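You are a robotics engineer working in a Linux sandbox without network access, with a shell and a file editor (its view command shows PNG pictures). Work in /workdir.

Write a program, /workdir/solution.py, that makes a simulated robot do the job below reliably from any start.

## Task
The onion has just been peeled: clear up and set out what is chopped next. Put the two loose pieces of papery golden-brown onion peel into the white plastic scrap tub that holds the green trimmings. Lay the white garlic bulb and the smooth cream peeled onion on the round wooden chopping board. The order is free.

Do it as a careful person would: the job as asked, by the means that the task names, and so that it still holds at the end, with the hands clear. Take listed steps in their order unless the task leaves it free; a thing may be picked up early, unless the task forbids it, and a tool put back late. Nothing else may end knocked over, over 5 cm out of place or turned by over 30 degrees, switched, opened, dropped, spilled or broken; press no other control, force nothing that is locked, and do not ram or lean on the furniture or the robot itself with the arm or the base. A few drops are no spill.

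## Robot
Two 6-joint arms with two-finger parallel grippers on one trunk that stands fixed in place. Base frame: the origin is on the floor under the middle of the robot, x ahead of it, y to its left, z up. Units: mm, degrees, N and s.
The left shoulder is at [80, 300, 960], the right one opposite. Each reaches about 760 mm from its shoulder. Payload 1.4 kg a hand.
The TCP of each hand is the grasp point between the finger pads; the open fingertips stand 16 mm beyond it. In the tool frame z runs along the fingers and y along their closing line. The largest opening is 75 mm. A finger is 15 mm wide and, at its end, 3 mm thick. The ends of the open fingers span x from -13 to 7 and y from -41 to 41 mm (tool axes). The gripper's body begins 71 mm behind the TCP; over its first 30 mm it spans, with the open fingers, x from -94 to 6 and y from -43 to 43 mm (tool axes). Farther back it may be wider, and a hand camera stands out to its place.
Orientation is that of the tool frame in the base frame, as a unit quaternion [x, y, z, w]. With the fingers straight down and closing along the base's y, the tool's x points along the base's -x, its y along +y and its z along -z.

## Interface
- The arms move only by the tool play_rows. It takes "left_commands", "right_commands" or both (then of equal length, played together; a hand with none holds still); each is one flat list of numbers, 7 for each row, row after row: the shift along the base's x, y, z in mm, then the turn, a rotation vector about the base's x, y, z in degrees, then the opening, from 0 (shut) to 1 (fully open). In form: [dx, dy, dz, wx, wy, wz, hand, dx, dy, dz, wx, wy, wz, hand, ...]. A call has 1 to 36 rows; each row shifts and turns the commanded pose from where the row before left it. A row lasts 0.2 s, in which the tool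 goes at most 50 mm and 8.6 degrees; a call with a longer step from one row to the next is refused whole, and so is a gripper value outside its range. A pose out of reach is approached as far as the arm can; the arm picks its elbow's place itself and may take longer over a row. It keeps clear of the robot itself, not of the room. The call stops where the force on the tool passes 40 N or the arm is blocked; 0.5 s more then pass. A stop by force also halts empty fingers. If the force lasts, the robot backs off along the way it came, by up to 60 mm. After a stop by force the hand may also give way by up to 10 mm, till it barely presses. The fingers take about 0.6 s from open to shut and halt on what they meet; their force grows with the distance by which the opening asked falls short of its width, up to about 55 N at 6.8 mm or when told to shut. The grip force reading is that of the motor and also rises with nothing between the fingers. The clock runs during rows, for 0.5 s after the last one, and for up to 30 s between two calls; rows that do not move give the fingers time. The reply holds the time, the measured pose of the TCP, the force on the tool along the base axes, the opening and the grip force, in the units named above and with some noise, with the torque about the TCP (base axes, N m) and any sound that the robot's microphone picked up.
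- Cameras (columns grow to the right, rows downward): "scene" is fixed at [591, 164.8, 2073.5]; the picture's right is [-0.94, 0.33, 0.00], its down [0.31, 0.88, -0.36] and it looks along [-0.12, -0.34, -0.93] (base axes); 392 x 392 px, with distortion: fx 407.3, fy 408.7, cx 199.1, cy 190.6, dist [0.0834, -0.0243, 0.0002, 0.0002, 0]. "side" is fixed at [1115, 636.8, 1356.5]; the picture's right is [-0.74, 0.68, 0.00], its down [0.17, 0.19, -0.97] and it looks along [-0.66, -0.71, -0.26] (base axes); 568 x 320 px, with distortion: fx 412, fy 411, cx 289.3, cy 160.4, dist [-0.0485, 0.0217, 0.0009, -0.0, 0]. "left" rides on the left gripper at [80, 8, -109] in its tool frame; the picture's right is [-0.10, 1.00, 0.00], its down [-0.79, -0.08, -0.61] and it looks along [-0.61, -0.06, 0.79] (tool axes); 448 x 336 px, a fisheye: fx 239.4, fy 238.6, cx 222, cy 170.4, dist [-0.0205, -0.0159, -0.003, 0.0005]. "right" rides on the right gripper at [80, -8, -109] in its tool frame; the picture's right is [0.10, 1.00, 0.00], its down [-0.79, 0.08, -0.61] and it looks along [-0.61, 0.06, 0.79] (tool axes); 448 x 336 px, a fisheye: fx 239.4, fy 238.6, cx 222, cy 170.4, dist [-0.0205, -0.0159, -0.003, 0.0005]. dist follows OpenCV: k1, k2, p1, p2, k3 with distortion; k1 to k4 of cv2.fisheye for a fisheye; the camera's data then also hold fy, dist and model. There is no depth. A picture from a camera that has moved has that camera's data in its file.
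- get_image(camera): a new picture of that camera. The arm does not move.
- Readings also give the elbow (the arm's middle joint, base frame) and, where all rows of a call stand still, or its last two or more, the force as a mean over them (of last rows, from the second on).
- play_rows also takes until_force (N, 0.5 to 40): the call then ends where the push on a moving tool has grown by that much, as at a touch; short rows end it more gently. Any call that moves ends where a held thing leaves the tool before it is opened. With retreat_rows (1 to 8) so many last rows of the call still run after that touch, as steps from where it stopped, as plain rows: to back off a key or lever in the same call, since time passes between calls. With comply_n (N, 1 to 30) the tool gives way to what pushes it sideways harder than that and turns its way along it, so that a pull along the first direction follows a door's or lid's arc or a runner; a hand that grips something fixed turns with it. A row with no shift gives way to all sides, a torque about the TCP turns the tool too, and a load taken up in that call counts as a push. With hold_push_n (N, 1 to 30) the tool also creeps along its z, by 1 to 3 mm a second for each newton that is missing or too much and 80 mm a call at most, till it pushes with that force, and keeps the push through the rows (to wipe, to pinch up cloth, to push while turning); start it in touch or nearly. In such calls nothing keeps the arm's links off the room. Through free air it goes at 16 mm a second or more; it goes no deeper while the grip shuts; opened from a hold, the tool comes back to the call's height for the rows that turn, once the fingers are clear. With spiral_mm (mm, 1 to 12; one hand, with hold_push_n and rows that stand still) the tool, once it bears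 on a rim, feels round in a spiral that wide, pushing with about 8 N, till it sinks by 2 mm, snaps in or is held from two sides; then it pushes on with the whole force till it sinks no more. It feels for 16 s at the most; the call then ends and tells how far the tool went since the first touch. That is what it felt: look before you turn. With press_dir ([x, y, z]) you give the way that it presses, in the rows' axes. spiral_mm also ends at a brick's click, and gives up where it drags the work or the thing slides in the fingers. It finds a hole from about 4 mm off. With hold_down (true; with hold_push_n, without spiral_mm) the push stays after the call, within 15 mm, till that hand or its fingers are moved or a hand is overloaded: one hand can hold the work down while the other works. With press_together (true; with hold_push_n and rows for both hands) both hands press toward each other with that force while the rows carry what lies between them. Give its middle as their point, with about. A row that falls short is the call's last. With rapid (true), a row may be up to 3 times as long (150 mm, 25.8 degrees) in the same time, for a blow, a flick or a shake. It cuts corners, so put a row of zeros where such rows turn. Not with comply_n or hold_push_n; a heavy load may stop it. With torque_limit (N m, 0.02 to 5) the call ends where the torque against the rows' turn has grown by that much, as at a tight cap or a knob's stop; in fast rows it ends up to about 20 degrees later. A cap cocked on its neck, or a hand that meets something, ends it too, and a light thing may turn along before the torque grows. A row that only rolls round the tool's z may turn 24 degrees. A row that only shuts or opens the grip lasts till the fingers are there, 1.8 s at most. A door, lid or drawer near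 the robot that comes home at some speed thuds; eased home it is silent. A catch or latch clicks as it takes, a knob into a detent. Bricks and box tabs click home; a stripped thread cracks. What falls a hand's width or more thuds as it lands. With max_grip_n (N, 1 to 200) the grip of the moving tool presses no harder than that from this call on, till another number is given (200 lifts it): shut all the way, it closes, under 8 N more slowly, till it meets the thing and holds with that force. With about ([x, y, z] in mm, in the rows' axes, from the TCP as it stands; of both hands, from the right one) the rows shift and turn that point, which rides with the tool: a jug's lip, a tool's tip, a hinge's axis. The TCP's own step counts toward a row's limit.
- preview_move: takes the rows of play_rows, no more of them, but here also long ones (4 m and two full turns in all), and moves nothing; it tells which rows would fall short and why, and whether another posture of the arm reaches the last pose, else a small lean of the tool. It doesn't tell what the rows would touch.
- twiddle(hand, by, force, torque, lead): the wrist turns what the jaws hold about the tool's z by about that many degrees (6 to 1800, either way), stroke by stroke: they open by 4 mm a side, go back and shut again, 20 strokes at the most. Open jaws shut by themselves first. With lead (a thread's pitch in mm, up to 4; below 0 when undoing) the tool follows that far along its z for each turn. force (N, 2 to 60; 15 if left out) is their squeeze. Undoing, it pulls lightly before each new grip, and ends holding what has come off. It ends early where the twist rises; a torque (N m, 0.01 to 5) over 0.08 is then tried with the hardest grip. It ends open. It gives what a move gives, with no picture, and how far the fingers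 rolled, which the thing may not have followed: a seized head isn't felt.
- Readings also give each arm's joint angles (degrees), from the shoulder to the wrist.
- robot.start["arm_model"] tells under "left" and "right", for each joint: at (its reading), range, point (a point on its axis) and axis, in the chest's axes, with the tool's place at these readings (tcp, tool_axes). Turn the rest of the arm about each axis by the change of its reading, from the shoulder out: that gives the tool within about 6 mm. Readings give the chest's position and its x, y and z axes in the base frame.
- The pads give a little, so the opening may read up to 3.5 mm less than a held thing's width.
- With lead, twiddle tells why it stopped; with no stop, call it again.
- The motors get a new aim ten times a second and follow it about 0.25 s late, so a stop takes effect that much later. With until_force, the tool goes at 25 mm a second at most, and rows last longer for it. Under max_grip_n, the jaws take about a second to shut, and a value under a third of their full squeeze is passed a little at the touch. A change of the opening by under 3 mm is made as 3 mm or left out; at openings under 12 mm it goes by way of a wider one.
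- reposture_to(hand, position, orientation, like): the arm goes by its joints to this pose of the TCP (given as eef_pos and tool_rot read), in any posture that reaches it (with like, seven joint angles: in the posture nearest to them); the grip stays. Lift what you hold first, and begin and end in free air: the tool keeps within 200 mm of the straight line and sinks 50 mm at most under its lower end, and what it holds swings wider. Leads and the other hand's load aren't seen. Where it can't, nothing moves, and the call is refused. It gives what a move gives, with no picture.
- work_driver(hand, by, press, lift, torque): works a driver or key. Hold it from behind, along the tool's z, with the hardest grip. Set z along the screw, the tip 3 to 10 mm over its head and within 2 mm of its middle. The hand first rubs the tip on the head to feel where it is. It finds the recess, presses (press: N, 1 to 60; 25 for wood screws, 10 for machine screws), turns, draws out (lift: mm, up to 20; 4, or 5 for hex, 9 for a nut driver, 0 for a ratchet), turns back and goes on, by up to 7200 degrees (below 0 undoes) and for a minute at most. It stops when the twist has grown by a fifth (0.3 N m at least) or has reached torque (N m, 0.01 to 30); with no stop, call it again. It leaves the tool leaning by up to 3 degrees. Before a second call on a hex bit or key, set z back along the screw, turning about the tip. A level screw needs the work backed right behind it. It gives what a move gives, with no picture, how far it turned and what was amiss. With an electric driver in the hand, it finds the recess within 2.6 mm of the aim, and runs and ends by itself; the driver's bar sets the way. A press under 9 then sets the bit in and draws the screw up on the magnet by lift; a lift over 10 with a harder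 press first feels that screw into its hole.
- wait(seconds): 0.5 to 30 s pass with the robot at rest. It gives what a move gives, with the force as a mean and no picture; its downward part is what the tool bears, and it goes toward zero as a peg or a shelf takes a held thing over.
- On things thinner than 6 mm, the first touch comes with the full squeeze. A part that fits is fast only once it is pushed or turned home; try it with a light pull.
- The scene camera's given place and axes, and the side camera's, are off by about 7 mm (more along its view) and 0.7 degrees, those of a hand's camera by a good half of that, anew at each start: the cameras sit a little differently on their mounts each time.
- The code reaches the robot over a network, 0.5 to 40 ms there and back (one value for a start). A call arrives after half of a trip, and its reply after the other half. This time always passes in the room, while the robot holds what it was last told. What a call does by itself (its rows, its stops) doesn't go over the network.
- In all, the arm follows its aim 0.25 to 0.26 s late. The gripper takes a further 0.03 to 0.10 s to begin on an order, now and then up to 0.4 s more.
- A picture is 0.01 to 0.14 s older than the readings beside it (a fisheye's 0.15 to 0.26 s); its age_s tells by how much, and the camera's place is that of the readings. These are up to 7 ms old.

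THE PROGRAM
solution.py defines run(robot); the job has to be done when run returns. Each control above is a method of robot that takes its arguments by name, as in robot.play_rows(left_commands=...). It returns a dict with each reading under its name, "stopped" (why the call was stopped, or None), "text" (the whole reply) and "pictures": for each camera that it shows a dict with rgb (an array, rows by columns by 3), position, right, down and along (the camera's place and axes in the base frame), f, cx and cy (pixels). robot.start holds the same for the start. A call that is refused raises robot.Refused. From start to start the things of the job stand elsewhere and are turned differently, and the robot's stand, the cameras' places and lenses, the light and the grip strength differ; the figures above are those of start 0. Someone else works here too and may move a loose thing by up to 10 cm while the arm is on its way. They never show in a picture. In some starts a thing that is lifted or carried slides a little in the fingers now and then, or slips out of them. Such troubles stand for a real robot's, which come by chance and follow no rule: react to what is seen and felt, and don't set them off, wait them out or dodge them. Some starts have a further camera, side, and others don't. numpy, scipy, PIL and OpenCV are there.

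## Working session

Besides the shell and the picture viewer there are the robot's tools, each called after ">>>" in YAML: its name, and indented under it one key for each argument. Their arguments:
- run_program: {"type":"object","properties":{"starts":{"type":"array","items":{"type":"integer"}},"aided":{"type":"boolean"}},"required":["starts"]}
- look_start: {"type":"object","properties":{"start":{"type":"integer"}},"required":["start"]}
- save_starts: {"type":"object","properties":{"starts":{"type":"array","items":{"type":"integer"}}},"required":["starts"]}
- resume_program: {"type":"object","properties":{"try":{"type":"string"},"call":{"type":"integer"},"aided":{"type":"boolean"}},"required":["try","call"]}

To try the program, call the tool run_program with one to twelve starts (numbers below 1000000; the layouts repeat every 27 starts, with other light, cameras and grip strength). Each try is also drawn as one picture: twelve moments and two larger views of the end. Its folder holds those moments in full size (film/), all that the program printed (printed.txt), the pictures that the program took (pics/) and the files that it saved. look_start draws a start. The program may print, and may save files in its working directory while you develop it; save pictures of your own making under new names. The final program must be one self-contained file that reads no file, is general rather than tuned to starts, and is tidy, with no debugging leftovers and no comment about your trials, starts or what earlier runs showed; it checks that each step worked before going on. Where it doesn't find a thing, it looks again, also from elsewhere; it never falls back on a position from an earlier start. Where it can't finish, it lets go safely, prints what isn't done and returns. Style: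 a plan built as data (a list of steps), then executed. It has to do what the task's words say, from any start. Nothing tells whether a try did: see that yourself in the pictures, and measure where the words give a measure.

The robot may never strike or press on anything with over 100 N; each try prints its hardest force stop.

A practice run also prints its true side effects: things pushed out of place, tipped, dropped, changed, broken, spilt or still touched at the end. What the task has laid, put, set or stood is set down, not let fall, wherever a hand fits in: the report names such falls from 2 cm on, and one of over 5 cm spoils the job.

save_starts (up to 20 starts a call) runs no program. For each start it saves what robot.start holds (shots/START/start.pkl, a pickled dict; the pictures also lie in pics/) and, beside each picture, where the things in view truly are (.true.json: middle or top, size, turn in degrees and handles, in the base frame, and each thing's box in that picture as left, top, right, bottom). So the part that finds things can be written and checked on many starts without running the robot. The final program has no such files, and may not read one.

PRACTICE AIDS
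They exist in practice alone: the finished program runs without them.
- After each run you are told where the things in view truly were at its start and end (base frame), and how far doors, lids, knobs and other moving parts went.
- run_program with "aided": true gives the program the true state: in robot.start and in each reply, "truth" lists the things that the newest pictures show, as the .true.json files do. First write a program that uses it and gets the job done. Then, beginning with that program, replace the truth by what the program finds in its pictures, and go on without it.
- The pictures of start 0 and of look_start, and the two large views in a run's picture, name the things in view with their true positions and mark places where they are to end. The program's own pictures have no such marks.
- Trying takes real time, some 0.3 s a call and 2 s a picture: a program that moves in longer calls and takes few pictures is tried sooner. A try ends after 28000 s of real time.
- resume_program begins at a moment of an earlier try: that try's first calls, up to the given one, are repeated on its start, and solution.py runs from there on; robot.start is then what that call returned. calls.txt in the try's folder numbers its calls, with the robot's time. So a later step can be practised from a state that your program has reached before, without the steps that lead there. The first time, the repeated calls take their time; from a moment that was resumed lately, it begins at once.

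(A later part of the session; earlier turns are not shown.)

```bash
cd /workdir; sed -n 760,1185p dev/main.py; cat dev/trace.py
```

```text
    def rest_pose(self):
        bearing = np.copysign(29, self.shoulder[1])
        return poses_at(self.shoulder + 215 * toward(bearing) + [0, 0, 90], bearing, 10)

    def view(self):
        """A picture from the hand, placed as well as the arm knows."""
        point, axes = self.reading()
        view = View(self.robot.get_image(camera=self.side)["pictures"][self.side])
        if self.width() > WIDE_OPEN - 1:
            self.sight_fingertips(view, point, axes)
        view = view.moved(axes @ self.mount)
        view.free[240:] = 0
        for part in (finger_points(self.width(), 1), finger_points(self.width(), -1), self.load):
            if part is not None:
                view.hide(point + part @ axes.T)
        skew = self.skew(point)
        return View(view.picture, point + self.shift + skew @ (view.position - point), view.axes @ skew.T, view.free)

    def sight_fingertips(self, view, point, axes):
        """Finds how the camera sits on its mount from where the tips of the open fingers show."""
        self.brightest = np.maximum(self.brightest, view.rgb.max(-1))
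        tips, shown = point + np.array([[7, 38.5, 14.5], [7, -38.5, 14.5]]) @ axes.T, []
        for column, row in np.round(view.project(tips)).astype(int):
            cut = cv2.resize(self.brightest[row - 18:row + 32, column - 22:column + 23], None, fx=4, fy=4,
                             interpolation=cv2.INTER_CUBIC)
            dark = cut < 0.55 * np.percentile(cut[-40:], 20) + 0.45 * np.median(cut[:100])
            labels = cv2.connectedComponents(dark.astype(np.uint8))[1]
            rows, columns = np.nonzero(labels == np.bincount(labels[-8:].ravel(), minlength=2)[1:].argmax() + 1)
            if len(rows) == 0:
                return
            shown.append([column - 22.4 + columns[rows < rows.min() + 6].mean() / 4, row - 18.4 + rows.min() / 4])
        fit = least_squares(lambda mount: (view.moved(axes @ mount).project(tips) - shown).ravel(), np.zeros(3))
        if np.abs(fit.fun).max() < 1 and np.linalg.norm(fit.x) < 14:
            self.mount = fit.x

    def correct(self, assumed, located):
        """Takes over what the board has shown about the camera's true place."""
        point = self.reading()[0]
        change = located.axes.T @ assumed.axes
        self.shift = located.position + change @ (point + self.shift - assumed.position) - point
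        self.twist = turn([0, 0, -self.bearing(point)]) @ turn_of(change @ self.skew(point))
        self.calibrated = True


# ---------------------------------------------------------------------------------------- the job

class Job:
    def __init__(self, robot):
        self.robot = robot
        self.arms = [Arm(robot, "left"), Arm(robot, "right")]
        self.board = self.fixtures = self.tub = None
        self.balls = {ONION: None, GARLIC: None}
        self.peels, self.spots = [], []
        self.binned, self.laid = 0, set()

    # ---- looking

    def terrain(self, without=None):
        sightings = [seen for seen in (*self.balls.values(), *self.peels) if seen and seen is not without]
        return self.fixtures.with_things(sightings, self.tub)

    def rest(self, arm):
        if apart(arm.pose(), arm.rest_pose()) < 25:
            return
        if self.fixtures:
            arm.travel(arm.rest_pose(), self.terrain())
        else:
            arm.follow([np.maximum(arm.pose(), [0, -np.inf, 1030, -np.inf, -np.inf]), arm.rest_pose()], 30)

    def take_stock(self):
        """Takes the hands out of the way and maps the counter afresh."""
        for arm in self.arms:
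            self.rest(arm)
        scene = View(self.robot.get_image(camera="scene")["pictures"]["scene"])
        for arm in self.arms:
            scene.hide(placed(arm.pose(), arm.outline()))
        self.board = board = Board(scene)
        self.tub = find_tub(scene, board, board.centre - [150, 300, 0], 480)[0]
        self.balls = {kind: find_ball(kind, scene, board, board.centre, 480) or seen
                      for kind, seen in self.balls.items()}
        self.hide_others(scene)
        self.spots = spot_peels(scene, board)
        strays = [seen for seen in self.spots if seen.place[2] == COUNTER_Z and seen.score > 0.5]
        self.peels = strays + [seen for seen in self.peels if seen.place[2] == BOARD_Z
                               or all(apart(seen.place, stray.place) > 100 for stray in strays)]
        known = [(seen.place + [0, 0, seen.kind.belly], seen.kind.radius + 6)
                 for seen in (*self.balls.values(), *self.peels) if seen]
        if self.tub is not None:
            known += [(self.tub, TUB_R + 10), (self.tub - [0, 0, 75], TUB_R)]
        self.fixtures = Terrain.from_scene(scene, board, known)

    def hide_others(self, view):
        """Blanks the onion, the garlic and the tub, so that they are not taken for peel."""
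        for seen in filter(None, self.balls.values()):
            view.hide(outline_of(seen))
        if self.tub is not None:
            rim = TUB_R * toward(np.arange(0, 360, 30))
            view.hide(self.tub + np.vstack([rim, 0.8 * rim + [0, 0, COUNTER_Z - TUB_Z]]))

    def look(self, arm):
        view = arm.view()
        located = self.board.locate(view, wide=not arm.calibrated)
        if located:
            arm.correct(view, located)
        for other in self.arms:
            if not other.calibrated:
                other.shift = arm.shift
        return located or view

    def employ(self, arm):
        """Makes room for the arm and, at first, lets it find its true place from the board."""
        for other in self.arms:
            if other is not arm:
                self.rest(other)
        for inward in (110, 50, 160):
            if not arm.calibrated:
                place = self.board.centre - inward * toward(arm.bearing(self.board.centre))
                arm.travel(arm.viewpoint(place, self.terrain()), self.terrain())
                self.look(arm)
        if not arm.calibrated:
            raise Trouble(f"the {arm.side} camera cannot make out the board")

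    def nearest_arm(self, place):
        arm = min(self.arms, key=lambda arm: apart(arm.shoulder, place))
        self.employ(arm)
        return arm

    def look_at(self, arm, place, swings=(0,)):
        terrain = self.terrain()
        pose, views = arm.viewpoint(place, terrain), []
        for swing in swings:
            arm.travel(arm.swung(pose, swing), terrain)
            views.append(self.look(arm))
        return views

    def search_places(self):
        """Places that cover the near part of the board and the counter beside it."""
        offsets = [(-110, -50), (-20, -110), (-140, 80), (20, 10), (-150, -270), (-190, 230), (-150, -440)]
        places = self.board.centre + np.c_[offsets, np.zeros(len(offsets))]
        places[:, 2] = self.board.ground(places)
        return list(places)

    def peels_in(self, views, place, half):
        for view in views:
            self.hide_others(view)
        return find_peels(views + [self.board.scene], self.board, place, half)

    def seek_peel(self):
        """Looks where peel was seen or may be, and then all over; a peel on the counter comes first."""
        visited = []
        for place in [seen.place for seen in self.peels + self.spots] + self.search_places():
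            if any(apart(place, other) < 50 for other in visited):
                continue
            visited.append(place)
            found = self.peels_in(self.look_at(self.nearest_arm(place), place + [0, 0, 10], (-7, 0, 7)), place, 150)
            self.peels = found + [seen for seen in self.peels if apart(seen.place, place) > 50
                                  and all(apart(seen.place, other.place) > 42 for other in found)]
            if found or self.binned >= PEELS:
                return next(iter(found), None)
        raise Missing("no more peel is to be seen")

    def seek_ball(self, kind):
        seen = self.balls[kind]
        for place in ([seen.place] if seen else []) + self.search_places()[::-1]:
            view, = self.look_at(self.nearest_arm(place), place + [0, 0, kind.belly])
            self.balls[kind] = find_ball(kind, view, self.board, place, 130)
            if self.balls[kind]:
                return self.balls[kind]
        raise Missing(f"the {kind.name} is not to be seen")

    def seek_tub(self, arm):
        for place in ([] if self.tub is None else [self.tub]) + self.search_places()[:-4:-2]:
            view, = self.look_at(arm, np.r_[place[:2], TUB_Z - 20])
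            tub = find_tub(view, self.board, place, 125)[0]
            if tub is not None:
                self.tub = tub
                return
        raise Missing("the tub is not to be seen")

    def replace(self, old, new):
        if old.kind is PEEL:
            self.peels = ([new] if new else []) + [seen for seen in self.peels if seen is not old]
        else:
            self.balls[old.kind] = new

    # ---- planning

    def grasps(self, arm, seen, planned):
        """For each of the TILTS the best grasp, as (cost, pose, opening); one like the planned is preferred."""
        terrain = self.terrain(without=seen)
        heading = arm.bearing(seen.place) + np.arange(-84, 85, 6.0)[:, None]
        poses = poses_at(seen.place + [0, 0, seen.kind.grasp] - 4 * toward(heading), heading, TILTS)
        passed = [poses, shifted(poses, up=14), shifted(poses, HOVER, SIDESTEP), shifted(poses, HOVER, -SIDESTEP)]
        base = (arm.strain(np.array(passed)).max(0)
                + ((heading - arm.bearing(seen.place)) / 45) ** 2 + ((TILTS - 20) / 20) ** 2)
        if planned is not None:
            base = base + np.minimum(((heading - planned[3]) / 30) ** 2, 4)
        across, openings = 2 * seen.kind.radius, (WIDE_OPEN,)
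        if seen.kind is PEEL:
            off = askew(heading, seen.heading)
            across, openings = np.hypot(62 * np.sin(np.radians(off)), 41 * np.cos(np.radians(off))), (WIDE_OPEN, 66, 58)
            base = base + (off / 14) ** 2
        costs = np.array([base + np.clip((across + 26 - opening) / 8, 0, None) ** 2
                          + terrain.crowding(placed(poses, hand_points(opening)))
                          + terrain.crowding(placed(shifted(poses, 30), hand_points(opening))) for opening in openings])
        best = [np.unravel_index(costs[..., k].argmin(), costs.shape[:2]) for k in range(len(TILTS))]
        return [(costs[o, h, k], poses[h, k], openings[o]) for k, (o, h) in enumerate(best)]

    def set_downs(self, arm, seen):
        """For each of the TILTS the best place to set the thing down, as (cost, pose).

        The onion and the garlic go on the board, a peel to where both arms reach it well.
        """
        terrain, kind, centre = self.terrain(without=seen), seen.kind, self.board.centre
        spots = (grid((480, 0), 140, 14, 0) if kind is PEEL else grid(centre, 180, 15, 0)).reshape(-1, 3)
        spots[:, 2] = self.board.ground(spots)
        rim = BOARD_R - apart(spots, centre)
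        if kind is PEEL:
            fit = (np.abs(rim) > 45) & (spots[:, 0] > centre[0] - COUNTER_EDGE + 45)
            cost = np.clip(np.max([apart(spots, a.shoulder) for a in self.arms], 0) - 480, 0, None) / 8
        else:
            fit, cost = rim > 50, np.clip((95 - rim) / 15, 0, None) ** 2
        cost = cost + apart(spots, seen.place) / 150
        for room, weight in ((6, 30), (20, 4), (35, 2)):
            ring = np.vstack([scale * toward(np.arange(0, 360, 12)) for scale in np.linspace(0, kind.radius + room, 7)])
            cost = cost + weight * (terrain.depth(spots[:, None] + ring, 2) > 1)
        order = np.argsort(np.where(fit, cost + np.clip(apart(spots, arm.shoulder) - 480, 0, None) / 10, np.inf))[:60]
        spots, cost = spots[order, None, None], cost[order, None, None]
        heading = arm.bearing(spots) + np.arange(-30, 31, 15.0)[:, None]
        poses = poses_at(spots + [0, 0, kind.grasp] - 4 * toward(heading), heading, TILTS)
        cost = (cost + ((heading - (0 if kind is PEEL else arm.bearing(spots))) / 30) ** 2
                + arm.strain(np.array([poses, shifted(poses, up=25), shifted(poses, HOVER)])).max(0)
                + terrain.crowding(placed(poses, hand_points(WIDE_OPEN))))
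        return [(cost[..., k].min(), peak(poses[..., k, :], -cost[..., k])[0]) for k in range(len(TILTS))]

    def way_into_tub(self, arm, outline, leeway):
        """The poses over the tub and for letting go, as low in it as the hand fits; or None."""
        terrain, lowest = self.terrain(), COUNTER_Z + (36, 48)[min(self.binned, 1)]
        swing, tilt, ahead, rise = (a.ravel() for a in np.meshgrid(
            (-15, 0, 15), TILTS, np.arange(-16, 17, 4), np.arange(0, leeway + 1, 3)))
        heading = arm.bearing(self.tub) + swing
        inside = poses_at([*self.tub[:2], lowest] + ahead[:, None] * toward(heading) + rise[:, None] * [0, 0, 1],
                          heading, tilt)
        above = poses_at(self.tub + [0, 0, 38] + (ahead / 2 - 6)[:, None] * toward(heading), heading, tilt)
        cost = (np.maximum(arm.strain(inside), arm.strain(above)) + rise / 4 + (swing / 15) ** 2
                + ((tilt - arm.pose()[4]) / 25) ** 2)
        for share in (0, 0.25, 0.5):
            points = placed(inside + share * (above - inside), outline)
            cost = cost + terrain.crowding(points) / 2 + IMPOSSIBLE * (terrain.depth(points, 2) > 0)
        return (above[cost.argmin()], inside[cost.argmin()]) if cost.min() < IMPOSSIBLE else None

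    def reaches_tub(self, arm):
        if self.tub is None:
            return arm is min(self.arms, key=lambda other: apart(other.shoulder, self.search_places()[-1]))
        return self.way_into_tub(arm, hand_points(54), 9) is not None

    def choose_grasp(self, seen, arms, planned=None):
        """The best (arm, pose, opening), with regard to where the thing has to go from there."""
        options = []
        for arm in arms:
            if seen.kind is PEEL and self.reaches_tub(arm):
                onward = np.zeros(len(TILTS))
            else:
                onward = [cost + 10 for cost, _ in self.set_downs(arm, seen)]
            options += [(cost + more, arm, pose, opening)
                        for (cost, pose, opening), more in zip(self.grasps(arm, seen, planned), onward)]
        cost, *best = min(options, key=lambda option: option[0])
        if cost >= IMPOSSIBLE:
            raise Trouble(f"no hand can get at the {seen.kind.name}")
        return best

    # ---- acting

    def inspect(self, arm, seen, pose):
        """Comes close over the thing and finds it once more; None if it is no longer there."""
        arm.travel(shifted(pose, HOVER), self.terrain())
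        if seen.kind is not PEEL:
            arm.follow([shifted(pose, 62)], 15)
            return find_ball(seen.kind, self.look(arm), self.board, seen.place, 42)
        views = []
        for back, aside in ((HOVER, SIDESTEP), (HOVER, -SIDESTEP), (50, 0)):
            arm.follow([shifted(pose, back, aside)], 20)
            views.append(self.look(arm))
        return next(iter(self.peels_in(views, seen.place, 30)), None)

    def pick_up(self, seen):
        """Takes the thing and lifts it; returns the arm."""
        kind = seen.kind
        arm, pose, opening = self.choose_grasp(seen, self.arms)
        self.employ(arm)
        for _ in range(3):
            fresh = self.inspect(arm, seen, pose)
            if fresh is None:
                raise Trouble(f"the {kind.name} is no longer where it was")
            self.replace(seen, fresh)
            seen, planned = fresh, pose
            _, pose, opening = self.choose_grasp(seen, [arm], planned)
            if apart(pose, planned) < 15 and np.abs(pose - planned)[3:].max() < 25:
                break
        else:
            raise Trouble(f"the place of the {kind.name} is not certain")
        arm.opening = opening
        arm.settle(shifted(pose, 42), within=2.5)
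        arm.follow([shifted(pose, 8)], 10)
        arm.settle(pose, 5)
        arm.set_opening(0, max_grip_n=kind.grip)
        arm.set_opening(0)
        if not kind.widths[0] < arm.width() < kind.widths[1]:
            raise Trouble(f"the fingers missed the {kind.name}")
        self.replace(seen, None)
        self.laid.discard(kind)
        arm.held = Held(seen, arm.pose())
        arm.load = (outline_of(seen) - arm.pose()[:3]) @ attitude(arm.pose())
        arm.lag = np.zeros(3)
        arm.follow([shifted(pose, up=14), shifted(pose, 30, up=14)], 8)
        arm.check_hold()
        return arm

    def set_down(self, arm):
        """Sets the held thing down on a free place."""
        seen, grasp = arm.held
        cost, pose = self.set_downs(arm, seen)[np.abs(TILTS - grasp[4]).argmin()]
        if cost >= IMPOSSIBLE:
            raise Trouble(f"there is no place for the {seen.kind.name}")
        self.lower(arm, pose[:3] + 4 * toward(pose[3]) - [0, 0, seen.kind.grasp], pose[3])
        self.laid.add(seen.kind)

    def lower(self, arm, place, heading):
        """Stands the held thing on the place as it stood before, and draws the hand back."""
        seen, grasp = arm.held
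        swing = heading - grasp[3]
        pose = poses_at(place + turn([0, 0, swing]) @ (grasp[:3] - seen.place) + [0, 0, 0.5], heading, grasp[4])
        arm.travel(shifted(pose, 15, up=14), self.terrain())
        self.look(arm)
        arm.follow([shifted(pose, up=8)], 8)
        arm.settle(pose, 4)
        arm.check_hold()
        arm.let_go(WIDE_OPEN)
        self.replace(seen, Sighting(seen.kind, place, seen.heading + swing, 0))
        arm.follow([shifted(pose, 10, up=6), shifted(pose, HOVER)], 12)

    def put_in_tub(self, arm):
        """Lowers the held peel into the tub and lets go; False if the tub is out of this arm's reach."""
        for _ in range(4):
            self.seek_tub(arm)
            opening = arm.width() + 12
            way = self.way_into_tub(arm, np.vstack([hand_points(opening), arm.load]), 21)
            if way is None:
                return False
            arm.travel(way[0], self.terrain())
            arm.settle(way[0], within=3)
            tub = find_tub(self.look(arm), self.board, self.tub, 20)[0]
            if tub is not None:
                break
        else:
            raise Trouble("the tub does not show under the hand")
        above, inside = (pose + np.r_[tub - self.tub, 0, 0] for pose in way)
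        self.tub = tub
        arm.settle(above, within=2.5)
        arm.settle((above + inside) / 2, within=2.5)
        arm.settle(inside, 8, within=2)
        arm.check_hold()
        arm.let_go(opening)
        arm.follow([above], 10)
        arm.set_opening(WIDE_OPEN)
        if not (shows_peel(self.look(arm), self.board, tub)
                or shows_peel(self.look_at(arm, tub - [0, 0, 20])[0], self.board, tub)):
            raise Trouble("the peel does not show in the tub")
        self.binned += 1
        return True

    def carry_out(self, step):
        seen = self.seek_peel() if step.kind is PEEL else self.seek_ball(step.kind)
        if seen and not self.holds(step):
            arm = self.pick_up(seen)
            if not (step.kind is PEEL and self.reaches_tub(arm) and self.put_in_tub(arm)):
                self.set_down(arm)

    def holds(self, step):
        """Whether the step is done: no peel that was binned lies outside; what was laid was seen to stay."""
        if step.kind is PEEL:
            return min(self.binned, PEELS - len(self.peels)) >= step.count
        seen = self.balls[step.kind]
        return (step.kind in self.laid and seen is not None and seen.score > 0
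                and apart(seen.place, self.board.centre) < BOARD_R - 25)

    def recover(self, arm):
        """Frees the hand: what it still holds goes back to where it lay."""
        if arm.held and arm.width() < arm.held.seen.kind.widths[0]:
            arm.held = arm.load = None
        if arm.held:
            try:
                self.lower(arm, arm.held.seen.place, arm.held.pose[3])
            except (Trouble, self.robot.Refused) as trouble:
                print(trouble)
        if arm.pose()[2] < TUB_Z + 20:
            arm.let_go(max(arm.width() + 10, 50))
            arm.follow([shifted(arm.pose(), 10, up=10), shifted(arm.pose(), 45, up=20)], 10)
        arm.let_go(WIDE_OPEN)


def run(robot):
    job, tries, undone = Job(robot), Counter(), PLAN
    for _ in range(TRIES * (len(PLAN) + 1)):
        step = None
        try:
            for arm in job.arms:
                if arm.held or arm.opening < WIDE_OPEN:
                    job.recover(arm)
            job.take_stock()
            undone = [step for step in PLAN if not job.holds(step)]
            step = next((step for step in undone if tries[step] < TRIES), None)
            if step is None:
                break
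            tries[step] += 1
            job.carry_out(step)
        except (Trouble, robot.Refused) as trouble:
            print(trouble)
            tries[step] += 2 * isinstance(trouble, Missing)
    for step in undone:
        print(f"not done: {step.kind.name} {step.count} {step.goal}")


# ---- development tracing
import pickle, time, traceback
np.set_printoptions(precision=1,suppress=True,linewidth=220)
class _Robot:
    def __init__(s,r): s.r=r; s.start=r.start; s.Refused=r.Refused; s.truth={}; s.n=0; s.t=0; s.pics=0; s.note(r.start)
    def note(s,r):
        if r.get('truth'):
            for n in {t['name'] for t in r['truth']}: s.truth[n]=[t for t in r['truth'] if t['name']==n]
        s.t=r.get('t',s.t)
    def play_rows(s,**k):
        r=s.r.play_rows(**k); s.n+=1; s.note(r); h='left' if 'left_commands' in k else 'right'
        f=np.linalg.norm(r[h+'_contact_force'])
        odd=[l for l in r['text'].split('\n') if any(w in l.lower() for w in ('short','sound','thud','reach','click'))]
        if r['stopped'] or odd: print('   !',s.n,r['stopped'],odd,'F %.0f'%f)
        return r
    def get_image(s,**k):
        r=s.r.get_image(**k); s.n+=1; s.pics+=1; s.note(r); return r
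_F=open('trace.txt','w')
_print=print
def print(*a,**k):
    _print(*a,file=_F); _F.flush()
    if a and not str(a[0]).startswith('['): _print(*[str(x)[:160] for x in a])
_R=None; _LOG=[]; _J=None
def _say(*a): print('[%d t%.0f]'%(_R.n,_R.t),*a)
def _err(name,place,heading=None):
    T=_R.truth.get(name)
    if not T or _OFF is None: return ''
    t=min(T,key=lambda t:apart(np.array(t['centre'])+_OFF,place)); e=(place-np.array(t['centre'])-_OFF)[:2]
    return ' ERR %s'%e+('' if heading is None else ' %.0f (tilt %s)'%((heading-t['yaw']+90)%180-90,t['tilt']))
_OFF=None
def _s(f): return 'None' if f is None else '%s %s h%.0f s%.2f%s'%(f.kind.name.split()[-1],f.place,f.heading,f.score,_err(f.kind.name,f.place,f.heading if f.kind is PEEL else None))
def _pack(x):
    if isinstance(x,View): return dict(view=(x.picture,x.position,x.axes,x.free>0))
    if isinstance(x,Board): return dict(board=_pack(x.scene))
    if isinstance(x,Kind): return x.name
    if isinstance(x,Sighting): return tuple(_pack(a) for a in x)
    if isinstance(x,(list,tuple)): return [_pack(a) for a in x]
    return x
def _wrap(owner,name,after,keep=False):
    f=owner[name] if isinstance(owner,dict) else getattr(owner,name)
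    def g(*a,**k):
        r=f(*a,**k); after(r,*a,**k)
        if keep: _LOG.append((name,_R.n,_pack(a),_pack(r),dict(_R.truth),_OFF))
        return r
    if isinstance(owner,dict): owner[name]=g
    else: setattr(owner,name,g)
def _stock(r,j):
    global _OFF
    if 'round chopping board' in _R.truth: _OFF=(j.board.centre-_R.truth['round chopping board'][0]['centre'])*[1,1,0]
    _say('STOCK board',j.board.centre,'tub',j.tub,'' if j.tub is None else _err('scrap tub',j.tub),'|',*[_s(b)+' |' for b in [*j.balls.values(),*j.peels]])
    _say('  spots',*[_s(b)+' |' for b in j.spots])
    _LOG.append(('stock',_R.n,_pack(j.board),j.fixtures.heights.astype(np.int16),dict(_R.truth),_OFF))
_wrap(Job,'take_stock',_stock)
_wrap(Board,'locate',lambda r,b,v,wide:_say('  locate',('WIDE' if wide else ''),'FAILED' if r is None else '%.2f d %s %s'%(b.likeness(r),r.position-v.position,turn_of(r.axes.T@v.axes))))
_wrap(Job,'employ',lambda r,j,a:_say('employ',a.side,'shift',a.shift,'twist',a.twist,'mount',a.mount))
_wrap(globals(),'find_peels',lambda r,*a:_say(' peels',*[_s(f)+' |' for f in r]),True)
_wrap(globals(),'find_ball',lambda r,k,v,*a:v.fisheye and _say(' ball',_s(r)),True)
_wrap(globals(),'find_tub',lambda r,v,*a:v.fisheye and _say(' tub',r[0],'%.2f'%r[1],'' if r[0] is None else _err('scrap tub',r[0])),True)
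_wrap(Job,'choose_grasp',lambda r,j,seen,arms,pl=None:_say(' grasp',r[0].side,r[1],r[2],'cost %.1f'%j.grasps(r[0],seen,None)[int(np.argmin(abs(TILTS-r[1][4])))][0]))
_wrap(Arm,'settle',lambda r,a,p,*x,**k:_say('  settle',p,'off',a.pose()-p,'F',np.array(a.reply[a.side+'_contact_force'])))
_wrap(Arm,'set_opening',lambda r,a,o,**k:_say('  opening %.0f -> %.1f grip %.1f'%(o,a.width(),a.reply[a.side+'_gripper_force'])))
_wrap(globals(),'shows_peel',lambda r,*a:_say(' shows_peel',r),True)
_run=run
def run(robot):
    global _R
    _R=_Robot(robot); t0=time.process_time()
    try: _run(_R)
    except Exception: _print(traceback.format_exc())
    pickle.dump(_LOG,open('log.pkl','wb'))
    print('END t %.0f calls %d pics %d cpu %.0f'%(_R.t,_R.n,_R.pics,time.process_time()-t0))
```

```bash
cd /workdir; grep -v locate runs/008_start110/trace.txt | cut -c1-230 | head -120
```

```text
[3 t6] STOCK board [634.1 306.1 940. ] tub [ 436.1 -135.9  995. ]  ERR [-7. -3.] | onion [504.1  20.1 910. ] h0 s0.99 ERR [-6. -4.] | bulb [414.1 469.1 910. ] h0 s0.88 ERR [-4.  3.] |
[3 t6]   spots peel [493.3 203.7 940. ] h0 s0.89 ERR [-3.8 -9.4] -79 (tilt 0) | peel [639.4 201.7 940. ] h0 s0.42 ERR [142.3 -11.4] -79 (tilt 0) | peel [546.6 343.8 940. ] h0 s0.35 ERR [14.5 15.7] -43 (tilt 36) |
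[5 t12] employ left shift [-8.9  6.3  3.4] twist [ 1.1 -2.   1.8] mount [0. 0. 0.]
[11 t23]  peels peel [490.3 212.7 940. ] h70 s0.56 ERR [-6.8 -0.4] -9 (tilt 0) | peel [527.8 328.2 940. ] h220 s0.42 ERR [-4.3  0.1] -3 (tilt 36) |
[11 t23]  grasp left [487.7 209.7 960.   48.5  40. ] 75.0 cost 5.2
[11 t23] employ left shift [-9.8  3.8  5.8] twist [ 1.3 -1.8  1.5] mount [ 0.6 -0.2  3.6]
[18 t33]  peels peel [490.3 208.2 940. ] h80 s0.58 ERR [-6.8 -4.9] 1 (tilt 0) |
[18 t33]  grasp left [487.7 205.2 960.   48.   40. ] 75.0 cost 8.2
[21 t37]   settle [469.6 185.1 992.2  48.   40. ] off [ 0.1 -0.5  1.9  0.1  0.2] F [-2.2  0.9 -1.4]
[24 t41]   settle [487.7 205.2 960.   48.   40. ] off [ 0.4  0.3 -0.5  0.   0.7] F [ 2.4 -2.3  3.1]
[25 t45]   opening 0 -> 35.1 grip 5.9
[26 t46]   opening 0 -> 35.1 grip 5.6
[33 t57]   settle [435.1   0.9 929.8  -8.4  40.7] off [-0.4 -0.4  1.1  0.3  0.6] F [-1.6 -0.5  1.9]
[34 t58]   opening 43 -> 43.1 grip 0.1
[35 t60]   opening 75 -> 75.0 grip 0.1
[38 t67] STOCK board [634.1 306.2 940. ] tub [ 436.1 -137.8  995. ]  ERR [-7. -5.] | onion [508.1  22.2 910. ] h0 s0.92 ERR [-2. -2.] | bulb [417.1 469.2 910. ] h0 s0.89 ERR [-1.  3.] | peel [430.1   0.  910. ] h0 s0.93 ERR [-12.9
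[38 t67]   spots peel [430.1   0.  910. ] h0 s0.93 ERR [-12.9  -4.1] -11 (tilt 37) | peel [641.4 201.8 940. ] h0 s0.46 ERR [ 109.3 -126.4] -43 (tilt 36) | peel [546.6 343.9 940. ] h0 s0.36 ERR [14.5 15.7] -43 (tilt 36) |
[38 t67] employ left shift [-8.4 -2.6  6.7] twist [ 1.5 -2.9  1. ] mount [ 0.6 -0.4  3.2]
[44 t79]  peels peel [431.6   3.  910. ] h160 s0.88 ERR [-11.4  -1.1] -31 (tilt 37) |
[44 t79]  grasp right [427.7   3.6 930.   -8.8  32. ] 75.0 cost 2.1
[47 t92] employ right shift [-10.6   1.3   1.3] twist [ 0.2 -0.6 -0.4] mount [-0.2 -0.5  6.6]
[54 t104]  peels peel [431.6   3.  910. ] h190 s0.83 ERR [-11.4  -1.1] -1 (tilt 37) |
[54 t104]  grasp right [427.7   2.4 930.    9.2  24. ] 75.0 cost 0.5
[55 t106]   settle [410.8  -0.3 968.4   9.2  24. ] off [-0.1 -1.2  1.7 -0.4  0.7] F [-4.9 -4.2 -2.2]
[59 t111]   settle [427.7   2.4 930.    9.2  24. ] off [ 0.3 -0.2 -0.  -0.5  1. ] F [1.5 0.5 3.2]
[60 t115]   opening 0 -> 31.4 grip 4.3
[61 t116]   opening 0 -> 31.4 grip 4.1
   ! 63 stopped in row 5 (right hand): the held thing left the tool; the commanded pose is now the measured one [] F 1
the right arm stopped: stopped in row 5 (right hand): the held thing left the tool; the commanded pose is now the measured one
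[64 t122]   opening 8 -> 8.0 grip 0.2
[65 t124]   opening 75 -> 74.8 grip 0.0
[67 t129] STOCK board [634.1 306.  940. ] tub [ 436.1 -138.   995. ]  ERR [-7. -5.] | onion [504.1  20.  910. ] h0 s0.98 ERR [-6. -4.] | bulb [414.1 469.  910. ] h0 s0.88 ERR [-4.  3.] | peel [456.6 -42.7 910. ] h0 s0.77 ERR [ -1.
[67 t129]   spots peel [456.6 -42.7 910. ] h0 s0.77 ERR [ -1.6 -10.7] 39 (tilt 37) | peel [641.4 201.5 940. ] h0 s0.50 ERR [ 109.3 -126.4] -43 (tilt 36) | peel [546.7 343.7 940. ] h0 s0.40 ERR [14.5 15.7] -43 (tilt 36) |
[67 t129] employ right shift [-14.    4.8   1.8] twist [ 0.  -1.3 -0.6] mount [ 0.2 -0.1  7.1]
[73 t139]  peels peel [447.6 -36.7 910. ] h330 s0.52 ERR [-10.6  -4.7] 9 (tilt 37) |
[73 t139]  grasp left [445.1 -33.5 930.  -53.   44. ] 58 cost 14.4
[74 t146] employ left shift [-11.3  -1.1   4.5] twist [ 1.5 -1.7  1.4] mount [ 1.4 -0.2  3.1]
[81 t155]  peels peel [450.6 -39.7 910. ] h330 s0.96 ERR [-7.6 -7.7] 9 (tilt 37) |
[81 t155]  grasp left [448.5 -36.3 930.  -59.   44. ] 58 cost 22.1
[82 t157]   settle [433.5 -11.3 960.2 -59.   44. ] off [1.1 0.6 1.7 0.4 0.1] F [ 2.4 -2.6  1.2]
[87 t163]   settle [448.5 -36.3 930.  -59.   44. ] off [ 1.5 -0.9  2.3  0.2  0.4] F [ 1.1 -0.7  1.4]
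[88 t167]   opening 0 -> 17.8 grip 3.3
[89 t168]   opening 0 -> 17.8 grip 2.8
[95 t178]   settle [437.9   1.2 931.8  -8.4  44.6] off [ 0.7 -0.4  1.2  0.3  0.4] F [ 0.1 -1.1  1.8]
[96 t180]   opening 26 -> 25.8 grip 0.0
[97 t181]   opening 75 -> 75.0 grip 0.0
[100 t189] STOCK board [634.2 305.9 940. ] tub [ 436.2 -138.1  995. ]  ERR [-7. -5.] | onion [507.2  21.9 910. ] h0 s0.93 ERR [-3. -2.] | bulb [416.2 468.9 910. ] h0 s0.88 ERR [-2.  3.] | peel [440.4   1.7 910. ] h0 s0.67 ERR [-3.
[100 t189]   spots peel [440.4   1.7 910. ] h0 s0.67 ERR [-3.8 -3.1] -8 (tilt 37) | peel [639.5 201.4 940. ] h0 s0.49 ERR [ 107.3 -126.4] -43 (tilt 36) | peel [546.7 343.6 940. ] h0 s0.39 ERR [14.5 15.7] -43 (tilt 36) |
[100 t189] employ left shift [-11.3  -1.1   4.5] twist [ 1.5 -1.7  1.4] mount [ 1.2 -0.7  2.9]
[106 t200]  peels peel [431.4  -1.3 910. ] h0 s0.80 ERR [-12.8  -6.1] -8 (tilt 37) |
[106 t200]  grasp right [427.4  -1.5 930.    2.8  24. ] 66 cost 0.9
[107 t206] employ right shift [-11.1   1.8   1.4] twist [ 0.2 -0.7 -0.7] mount [-0.7 -0.5  6.5]
[114 t216]  peels peel [438.9  -4.3 910. ] h340 s0.87 ERR [-5.3 -9.1] -28 (tilt 37) |
[114 t216]  grasp right [434.9  -3.6 930.  -10.   32. ] 66 cost 2.1
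[118 t221]   settle [413.    0.3 965.6 -10.   32. ] off [-0.4  0.2  1.7  0.2 -0.9] F [-2.1 -1.2 -3.2]
[122 t226]   settle [434.9  -3.6 930.  -10.   32. ] off [-0.2 -0.9 -0.6 -0.2  0.5] F [0.6 2.5 2.4]
[123 t230]   opening 0 -> 24.5 grip 7.9
[124 t231]   opening 0 -> 24.5 grip 7.3
[127 t237]  tub [ 434.2 -141.1  995. ] 0.70  ERR [-9. -8.]
[130 t241]   settle [ 426.8 -144.3 1033.    23.    20. ] off [ 0.3  0.3 -0.7 -0.1  0.4] F [0.5 1.5 2.3]
[131 t241]  tub [ 436.2 -142.1  995. ] 0.67  ERR [-7. -9.]
[132 t242]   settle [ 428.8 -145.3 1033.    23.    20. ] off [-0.8 -0.5 -1.7 -0.2  0.4] F [-3.  -0.8 -0.8]
[135 t246]   settle [ 430.7 -144.5  989.5   23.    20. ] off [ 1.1  0.5 -0.8 -0.1  0. ] F [3.4 1.2 1.4]
[137 t249]   settle [ 432.5 -143.7  946.    23.    20. ] off [-0.9 -0.5  1.3 -0.2  0. ] F [0.  0.5 0.5]
[138 t250]   opening 32 -> 32.3 grip 0.0
[139 t252]   opening 36 -> 36.4 grip 0.1
[141 t256]   opening 75 -> 75.0 grip 0.0
[142 t256]  shows_peel True
[144 t260] STOCK board [634.2 306.  940. ] tub [ 436.2 -138.   995. ]  ERR [-7. -5.] | onion [507.2  22.  910. ] h0 s0.98 ERR [-3. -2.] | bulb [415.2 470.  910. ] h0 s0.88 ERR [-3.  4.] | peel [527.8 328.2 940. ] h220 s0.42 ERR [-
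[144 t260]   spots peel [641.5 199.6 940. ] h0 s0.49 ERR [ 109.3 -128.4] -43 (tilt 36) | peel [546.7 343.7 940. ] h0 s0.41 ERR [14.5 15.7] -43 (tilt 36) |
[144 t260] employ left shift [-11.3  -0.9   5.1] twist [ 1.5 -1.8  1.4] mount [ 1.1 -0.4  3.4]
[150 t270]  peels peel [527.8 329.7 940. ] h220 s0.39 ERR [-4.3  1.7] -3 (tilt 36) |
[150 t270]  grasp left [524.5 327.4 960.   33.6  28. ] 75.0 cost 0.8
[150 t270] employ left shift [-9.9  6.   6.4] twist [ 0.9 -1.9  1.5] mount [0.7 0.  3.2]
[157 t278]  peels peel [526.3 329.7 940. ] h210 s0.42 ERR [-5.8  1.7] -13 (tilt 36) |
[157 t278]  grasp left [522.8 327.8 960.   27.6  28. ] 75.0 cost 0.5
[160 t282]   settle [505.3 318.7 997.1  27.6  28. ] off [ 0.2  0.6 -0.9  0.7 -0.7] F [-0.1 -0.7 -2.1]
[164 t287]   settle [522.8 327.8 960.   27.6  28. ] off [ 1.  -0.1  0.1  0.5  0.9] F [6.2 0.4 3.1]
[165 t291]   opening 0 -> 34.0 grip 3.1
[166 t292]   opening 0 -> 34.0 grip 3.0
   ! 167 stopped in row 4 (left hand): the held thing left the tool; the commanded pose is now the measured one [] F 6
the left arm stopped: stopped in row 4 (left hand): the held thing left the tool; the commanded pose is now the measured one
[168 t297]   opening 12 -> 12.0 grip 0.0
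[169 t298]   opening 50 -> 50.0 grip 0.2
[171 t302]   opening 58 -> 58.0 grip 0.1
[172 t303]   opening 75 -> 75.0 grip 0.0
[174 t307] STOCK board [634.1 306.  940. ] tub [ 436.1 -138.   995. ]  ERR [-7. -5.] | onion [507.1  22.  910. ] h0 s0.98 ERR [-3. -2.] | bulb [419.1 468.  910. ] h0 s0.90 ERR [1. 2.] |
[174 t307]   spots peel [522.9 345.7 940. ] h0 s0.89 ERR [-0.2  3.7] -42 (tilt 36) | peel [639.4 201.6 940. ] h0 s0.43 ERR [ 116.3 -140.4] -42 (tilt 36) |
[174 t307] employ left shift [-8.5  1.5  6.1] twist [ 1.1 -2.3  1.3] mount [ 0.4 -0.1  3.7]
[180 t316]  peels peel [515.4 342.7 940. ] h200 s0.48 ERR [-7.7  0.7] -22 (tilt 36) |
[180 t316]  grasp left [511.6 341.5 960.   17.4  28. ] 75.0 cost 0.3
[180 t316] employ left shift [-9.7  6.2  6.5] twist [ 0.8 -1.9  1.5] mount [ 0.6 -0.   3.1]
[187 t325]  peels peel [518.4 342.7 940. ] h220 s0.50 ERR [-4.7  0.7] -2 (tilt 36) |
[187 t325]  grasp left [515.2 340.4 960.   35.3  28. ] 75.0 cost 0.7
[188 t328]   settle [499.1 329.  997.1  35.3  28. ] off [-1.2  0.4  2.4 -0.2  0.3] F [-5.3 -0.1 -3.5]
[192 t332]   settle [515.2 340.4 960.   35.3  28. ] off [0.9 0.3 1.3 0.1 0.7] F [-0.4 -0.2  2.4]
   ! 193 stopped in row 3 (left hand): the held thing left the tool; the commanded pose is now the measured one [] F 0
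the left arm stopped: stopped in row 3 (left hand): the held thing left the tool; the commanded pose is now the measured one
[194 t338]   opening 30 -> 30.4 grip 0.1
[195 t340]   opening 50 -> 50.4 grip 0.0
[197 t343]   opening 58 -> 58.4 grip 0.0
[198 t344]   opening 75 -> 75.0 grip 0.1
[200 t348] STOCK board [634.2 306.  940. ] tub [ 436.2 -136.   995. ]  ERR [-7. -3.] | onion [505.2  21.  910. ] h0 s0.99 ERR [-5. -3.] | bulb [416.2 468.  910. ] h0 s0.87 ERR [-2.  2.] | peel [518.4 342.7 940. ] h220 s0.50 ERR [1
[200 t348]   spots peel [479.6 331.9 940. ] h0 s0.88 ERR [-20.6   1.9] -19 (tilt 33) | peel [639.5 201.6 940. ] h0 s0.41 ERR [ 139.3 -128.4] -19 (tilt 33) |
[200 t348] employ left shift [-9.6  3.2  7. ] twist [ 0.9 -2.1  1.5] mount [0.9 0.3 3.2]
[206 t358]  peels peel [494.4 330.7 940. ] h200 s0.49 ERR [-5.7  0.7] 1 (tilt 33) |
[206 t358]  grasp left [490.6 329.6 960.   16.   28. ] 75.0 cost 0.3
[206 t358] employ left shift [-9.8  6.   6.8] twist [ 0.9 -1.9  1.5] mount [ 0.6 -0.2  3. ]
[213 t366]  peels peel [494.4 330.7 940. ] h200 s0.47 ERR [-5.7  0.7] 1 (tilt 33) |
[213 t366]  grasp left [490.6 329.6 960.   16.   28. ] 75.0 cost 0.3
[215 t369]   settle [471.6 324.2 997.1  16.   28. ] off [-0.3 -0.4  1.4  0.2  0.5] F [-0.7 -1.   0.8]
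[218 t373]   settle [490.6 329.6 960.   16.   28. ] off [ 0.1 -0.3  1.3  0.2  0.5] F [-0.1  0.4  1.9]
[219 t376]   opening 0 -> 37.0 grip 4.8
[220 t378]   opening 0 -> 37.0 grip 4.3
[228 t391]   settle [434.4   0.7 931.6  -8.4  28.6] off [-0.3 -1.   1.5  0.   0.4] F [ 3.5 -3.5  4.7]
[229 t392]   opening 45 -> 44.9 grip 0.6
[230 t394]   opening 75 -> 74.9 grip 0.0
[233 t401] STOCK board [634.  306.1 940. ] tub [ 436.  -137.9  995. ]  ERR [-7. -5.] | onion [507.   22.1 910. ] h0 s0.99 ERR [-3. -2.] | bulb [417.  470.1 910. ] h0 s0.87 ERR [-1.  4.] | peel [438.   0. 910.] h175 s0.00 ERR [-4. 
[233 t401]   spots peel [430.1 -10.1 910. ] h0 s0.95 ERR [-11.9  -3.3] 4 (tilt 33) | peel [639.3 201.7 940. ] h0 s0.45 ERR [197.3 208.6] 4 (tilt 33) |
[233 t401] employ left shift [-10.3   3.7   7.3] twist [ 1.  -2.2  1.8] mount [ 0.5 -0.1  3.3]
```

```bash
cd /workdir; grep -v locate runs/008_start110/trace.txt | cut -c1-200 | sed -n '121,215p' | grep -v "spots\|employ"; ls runs dev; ls runs/008_start110 runs/008_start110/film; head -c 1500 runs/008_start110/calls.txt
```

```text
[239 t412]  peels peel [430.5 -10.5 910. ] h170 s0.93 ERR [-11.5  -3.6] -6 (tilt 33) |
[239 t412]  grasp right [426.6  -9.8 930.  -10.   44. ] 66 cost 2.6
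[247 t428]  peels peel [435. -12. 910.] h160 s0.89 ERR [-7.  -5.1] -16 (tilt 33) |
[247 t428]  grasp right [431.2 -10.9 930.  -16.5  44. ] 66 cost 3.0
[248 t430]   settle [403.2  -2.6 960.2 -16.5  44. ] off [ 1.4  2.4  0.2  0.3 -0.2] F [-2.3 -3.9 -1.2]
[253 t435]   settle [431.2 -10.9 930.  -16.5  44. ] off [ 1.5  0.9  0.5 -0.5  0.8] F [1.6 2.1 2.6]
[254 t439]   opening 0 -> 35.1 grip 6.1
[255 t440]   opening 0 -> 35.1 grip 6.1
   ! 257 stopped in row 4 (right hand): the held thing left the tool; the commanded pose is now the measured one [] F 2
the right arm stopped: stopped in row 4 (right hand): the held thing left the tool; the commanded pose is now the measured one
[262 t450]   settle [431.4 -12.6 930.7 -17.3  45. ] off [ 1.   0.2 -0.6 -0.2  0.5] F [-0.9  0.7  3.3]
the onion peel has slipped from the fingers
[263 t451]   opening 8 -> 7.8 grip 0.1
[264 t452]   opening 50 -> 49.8 grip 0.1
[266 t456]   opening 58 -> 57.8 grip 0.0
[267 t457]   opening 75 -> 74.8 grip 0.1
[269 t462] STOCK board [634.2 306.1 940. ] tub [ 436.2 -135.9  995. ]  ERR [-7. -3.] | onion [506.2  21.1 910. ] h0 s0.98 ERR [-4. -3.] | bulb [414.2 469.1 910. ] h0 s0.90 ERR [-4.  3.] |
[275 t473]  peels
[281 t481]  peels
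[287 t488]  peels
[293 t498]  peels
[299 t509]  peels
[305 t519]  peels
[312 t531]  peels
no more peel is to be seen
[314 t537] STOCK board [634.1 306.  940. ] tub [ 436.1 -138.   995. ]  ERR [-7. -5.] | onion [505.1  21.  910. ] h0 s0.98 ERR [-5. -3.] | bulb [416.1 469.  910. ] h0 s0.90 ERR [-2.  3.] |
[316 t544]  ball onion [506.1  21.  910. ] h0 s1.00 ERR [-4. -3.]
[316 t544]  grasp left [502.7  23.1 938.  -32.   32. ] 75.0 cost 1.6
[319 t547]  ball onion [506.1  21.  910. ] h0 s0.99 ERR [-4. -3.]
[319 t547]  grasp left [502.7  23.1 938.  -32.   32. ] 75.0 cost 1.6
[321 t550]   settle [483.8  34.9 973.6 -32.   32. ] off [-1.6 -0.1  2.3  0.6  0.1] F [-1.9  0.7  0.3]
[324 t554]   settle [502.7  23.1 938.  -32.   32. ] off [-0.7  0.  -0.7  0.5 -0.2] F [-5.8  3.6 -2.2]
[325 t556]   opening 0 -> 56.3 grip 10.0
[326 t558]   opening 0 -> 56.3 grip 9.6
[333 t568]   settle [542.8 216.1 968.7  -9.8  32.5] off [-0.6  0.6 -1.   0.5 -0.8] F [-6.7  0.6 -2.2]
[334 t570]   opening 64 -> 64.3 grip 0.0
[335 t572]   opening 75 -> 75.0 grip 0.1
[338 t578] STOCK board [634.2 306.  940. ] tub [ 436.2 -138.   995. ]  ERR [-7. -5.] | onion [547.2 217.  940. ] h0 s0.98 ERR [ 0. -2.] | bulb [415.2 469.  910. ] h0 s0.91 ERR [-3.  3.] |
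[340 t582]  ball bulb [408.2 468.  910. ] h0 s0.77 ERR [-10.   2.]
[340 t582]  grasp left [404.3 467.1 938.   13.8  20. ] 75.0 cost 0.5
[343 t586]  ball bulb [409.2 468.  910. ] h0 s0.63 ERR [-9.  2.]
[343 t586]  grasp left [405.3 467.1 938.   13.7  20. ] 75.0 cost 0.5
[345 t589]   settle [391.3 463.7 977.5  13.7  20. ] off [-1.1  1.3  2.1  0.6  0.6] F [-0.9  1.1  1.9]
[348 t592]   settle [405.3 467.1 938.   13.7  20. ] off [-0.4 -0.5 -0.5  0.2  0.5] F [0.7 0.6 1.7]
[349 t595]   opening 0 -> 53.8 grip 13.2
[350 t596]   opening 0 -> 53.8 grip 12.7
[358 t607]   settle [479.8 305.7 965.6   0.8  20.4] off [-0.5  0.1 -1.6  0.4  0.1] F [ 2.1 -0.9  2.1]
[359 t609]   opening 62 -> 61.7 grip 0.1
[360 t610]   opening 75 -> 74.8 grip 0.0
[363 t616] STOCK board [634.2 306.  940. ] tub [ 436.2 -138.   995. ]  ERR [-7. -5.] | onion [547.2 217.  940. ] h0 s0.97 ERR [ 0. -2.] | bulb [491.2 307.  940. ] h0 s0.95 ERR [0. 2.] |
not done: onion peel 2 in the tub
END t 616 calls 363 pics 96 cpu 88
dev:
cases.py
collect.py
common.py
explore1.py
explore2.py
kin.py
lat2.py
lat3.py
lat4.py
lat5.py
lat6.py
main.py
main_v1.py
mk.sh
mkset.py
peel.py
peel2.py
peel3.py
rp.py
t_cnt.py
t_col.py
t_fft.py
t_find.py
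t_gar.py
t_gar2.py
t_geo.py
t_lat.py
t_lay.py
t_p1.py
t_p2.py
t_p3.py
t_p4.py
t_p5.py
t_p6.py
t_p7.py
t_plan.py
t_reach.py
t_reg.py
t_reg2.py
t_ring.py
t_show.py
t_spot.py
t_st.py
t_tip.py
t_tip2.py
t_top.py
t_top2.py
t_tub.py
t_tubp.py
trace.py
vis.py

runs:
003_start1
004_start1
005_start0
005_start11
005_start12
005_start15
005_start18
005_start2
005_start21
005_start25
005_start3
005_start4
005_start6
005_start9
006_start0
006_start4
007_start0
007_start1
007_start4
007_start5
008_start110
008_start111
008_start114
008_start115
008_start116
008_start117
008_start118
008_start119
008_start120
008_start121
runs/008_start110:
calls.txt
film
film.png
log.pkl
pics
printed.txt
solution.py
trace.txt

runs/008_start110/film:
00_0s.png
01_35s.png
02_58s.png
03_99s.png
04_137s.png
05_189s.png
06_237s.png
07_323s.png
08_424s.png
09_537s.png
10_578s.png
11_616s.png
1 2.9 s play_rows
2 5.9 s play_rows
3 5.9 s get_image
4 11.5 s play_rows
5 11.5 s get_image
6 18.7 s play_rows
7 18.8 s get_image
8 21.0 s play_rows
9 21.0 s get_image
10 23.2 s play_rows
11 23.2 s get_image
12 28.8 s play_rows
13 29.9 s play_rows
14 29.9 s get_image
15 31.5 s play_rows
16 31.6 s get_image
17 33.2 s play_rows
18 33.2 s get_image
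19 35.2 s play_rows
20 36.1 s play_rows
21 37.0 s play_rows
22 38.6 s play_rows
23 39.7 s play_rows
24 40.9 s play_rows
25 44.8 s play_rows
26 45.9 s play_rows
27 48.1 s play_rows
28 52.2 s play_rows
29 52.2 s get_image
30 53.6 s play_rows
31 54.9 s play_rows
32 56.1 s play_rows
33 57.0 s play_rows
34 58.4 s play_rows
35 59.7 s play_rows
36 62.0 s play_rows
37 67.2 s play_rows
38 67.3 s get_image
39 74.4 s play_rows
40 74.5 s get_image
41 76.5 s play_rows
42 76.5 s get_image
43 78.6 s play_rows
44 78.6 s get_image
45 85.3 s play_rows
46 91.8 s play_rows
47 91.9 s get_image
48 99.4 s play_rows
49 100.5 s play_rows
50 100.6 s get_image
51 102.2 s play_rows
52 102.3 s get_image
53 103.7 s play_rows
54 103.8 s get_image
55 106.2 s play_rows
56 107.7 s play_rows
57 108.8 s play_rows
58 109.8 s play_rows
59 110.7 s play_rows
60 114.8 s play_rows
61 116.0 s play_rows
62 118.1 s play_rows
63 121.0 s play_rows
64 122.3 s play_rows
65 123.8 s play_rows
66 128.8 s play_rows
67 128.9 s get_image
68 134.4 s play_rows
69 134.4 s get_image
70 136.6 s play_rows
71 136.6 s get_image
72 138.8 s play_rows
73 138.9 s get_image
74 146.0 s play_rows
75 151
```

```bash
cd /workdir; cat shots/0/pics/*scene*.true.json 2>/dev/null | head -c 3500; ls shots/0 shots/0/pics
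```

```text
{"time_s": 0.0, "things": [{"name": "onion peel", "centre": [453.0, -6.0, 950.0], "size": [62.0, 41.0, 21.0], "yaw": 140.0, "tilt": 36, "foot_top_z": [922.0, 977.0], "box": [208, 266, 229, 282]}, {"name": "scrap tub", "centre": [439.0, -497.0, 952.0], "size": [128.0, 125.0, 85.0], "yaw": -108.0, "tilt": 0, "foot_top_z": [910.0, 995.0], "box": [148, 99, 191, 144]}, {"name": "onion peel", "centre": [570.0, -79.0, 951.0], "size": [62.0, 41.0, 21.0], "yaw": -90.0, "tilt": 0, "foot_top_z": [940.0, 961.0], "box": [162, 251, 179, 272]}, {"name": "garlic bulb", "centre": [370.0, 210.0, 936.0], "size": [56.0, 56.0, 51.0], "yaw": -90.0, "tilt": 0, "foot_top_z": [910.0, 961.0], "box": [267, 332, 288, 356]}, {"name": "round chopping board", "centre": [586.0, 50.0, 925.0], "size": [457.0, 457.0, 30.0], "yaw": -155.0, "tilt": 0, "foot_top_z": [910.0, 940.0], "box": [93, 228, 266, 394]}, {"name": "peeled onion", "centre": [462.0, -232.0, 936.0], "size": [58.0, 61.0, 57.0], "yaw": -89.0, "tilt": 21, "foot_top_z": [895.0, 978.0], "box": [180, 193, 200, 213]}, {"name": "silicone spatula", "centre": [425.0, 350.0, 916.0], "size": [226.0, 54.0, 13.0], "yaw": 70.0, "tilt": 0, "foot_top_z": [910.0, 923.0], "handles": [[411.0, 311.0, 917.0]], "box": [273, 358, 281, 394]}, {"name": "green onion trimming", "centre": [423.0, -491.0, 916.0], "size": [32.0, 12.0, 5.0], "yaw": -13.0, "tilt": 0, "foot_top_z": [914.0, 919.0], "box": [171, 128, 181, 132]}, {"name": "green onion trimming", "centre": [434.0, -475.0, 916.0], "size": [32.0, 12.0, 5.0], "yaw": -28.0, "tilt": 0, "foot_top_z": [914.0, 919.0]}, {"name": "green onion trimming", "centre": [429.0, -516.0, 916.0], "size": [32.0, 12.0, 5.0], "yaw": -23.0, "tilt": 0, "foot_top_z": [914.0, 919.0], "box": [167, 122, 178, 126]}, {"name": "green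 onion trimming", "centre": [466.0, -500.0, 916.0], "size": [32.0, 12.0, 5.0], "yaw": -98.0, "tilt": 0, "foot_top_z": [914.0, 919.0], "box": [161, 126, 166, 136]}, {"name": "salt shaker", "centre": [550.0, 435.0, 954.0], "size": [42.0, 42.0, 88.0], "yaw": -90.0, "tilt": 0, "foot_top_z": [910.0, 998.0]}, {"name": "dishwasher power button", "centre": [342.0, 160.0, 771.0], "handles": [[340.0, 160.0, 771.0]], "moves": "slides", "axis": [1.0, 0.0, 0.0], "now": -0.0, "shut_open": [0.0, 2.0]}, {"name": "dishwasher program dial", "centre": [333.0, 100.0, 777.0], "handles": [[330.0, 100.0, 777.0]], "moves": "turns", "axis": [1.0, 0.0, 0.0], "pivot": [344.0, 100.0, 777.0], "now": 0.0, "shut_open": [0.0, 240.0]}, {"name": "hob front left knob", "centre": [490.0, 565.0, 930.0], "handles": [[490.0, 565.0, 933.0]], "moves": "turns", "axis": [0.0, 0.0, -1.0], "pivot": [490.0, 565.0, 916.0], "now": 0.0, "shut_open": [0.0, 160.0]}, {"name": "green onion trimming", "centre": [410.0, -144.0, 912.0], "size": [36.0, 12.0, 5.0], "yaw": -55.0, "tilt": 0, "foot_top_z": [910.0, 915.0], "box": [210, 222, 223, 231]}]}shots/0:
pics
start.pkl

shots/0/pics:
000_left.json
000_left.png
000_left.true.json
000_right.json
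000_right.png
000_right.true.json
000_scene.json
000_scene.png
000_scene.true.json
000_side.json
000_side.png
000_side.true.json
```

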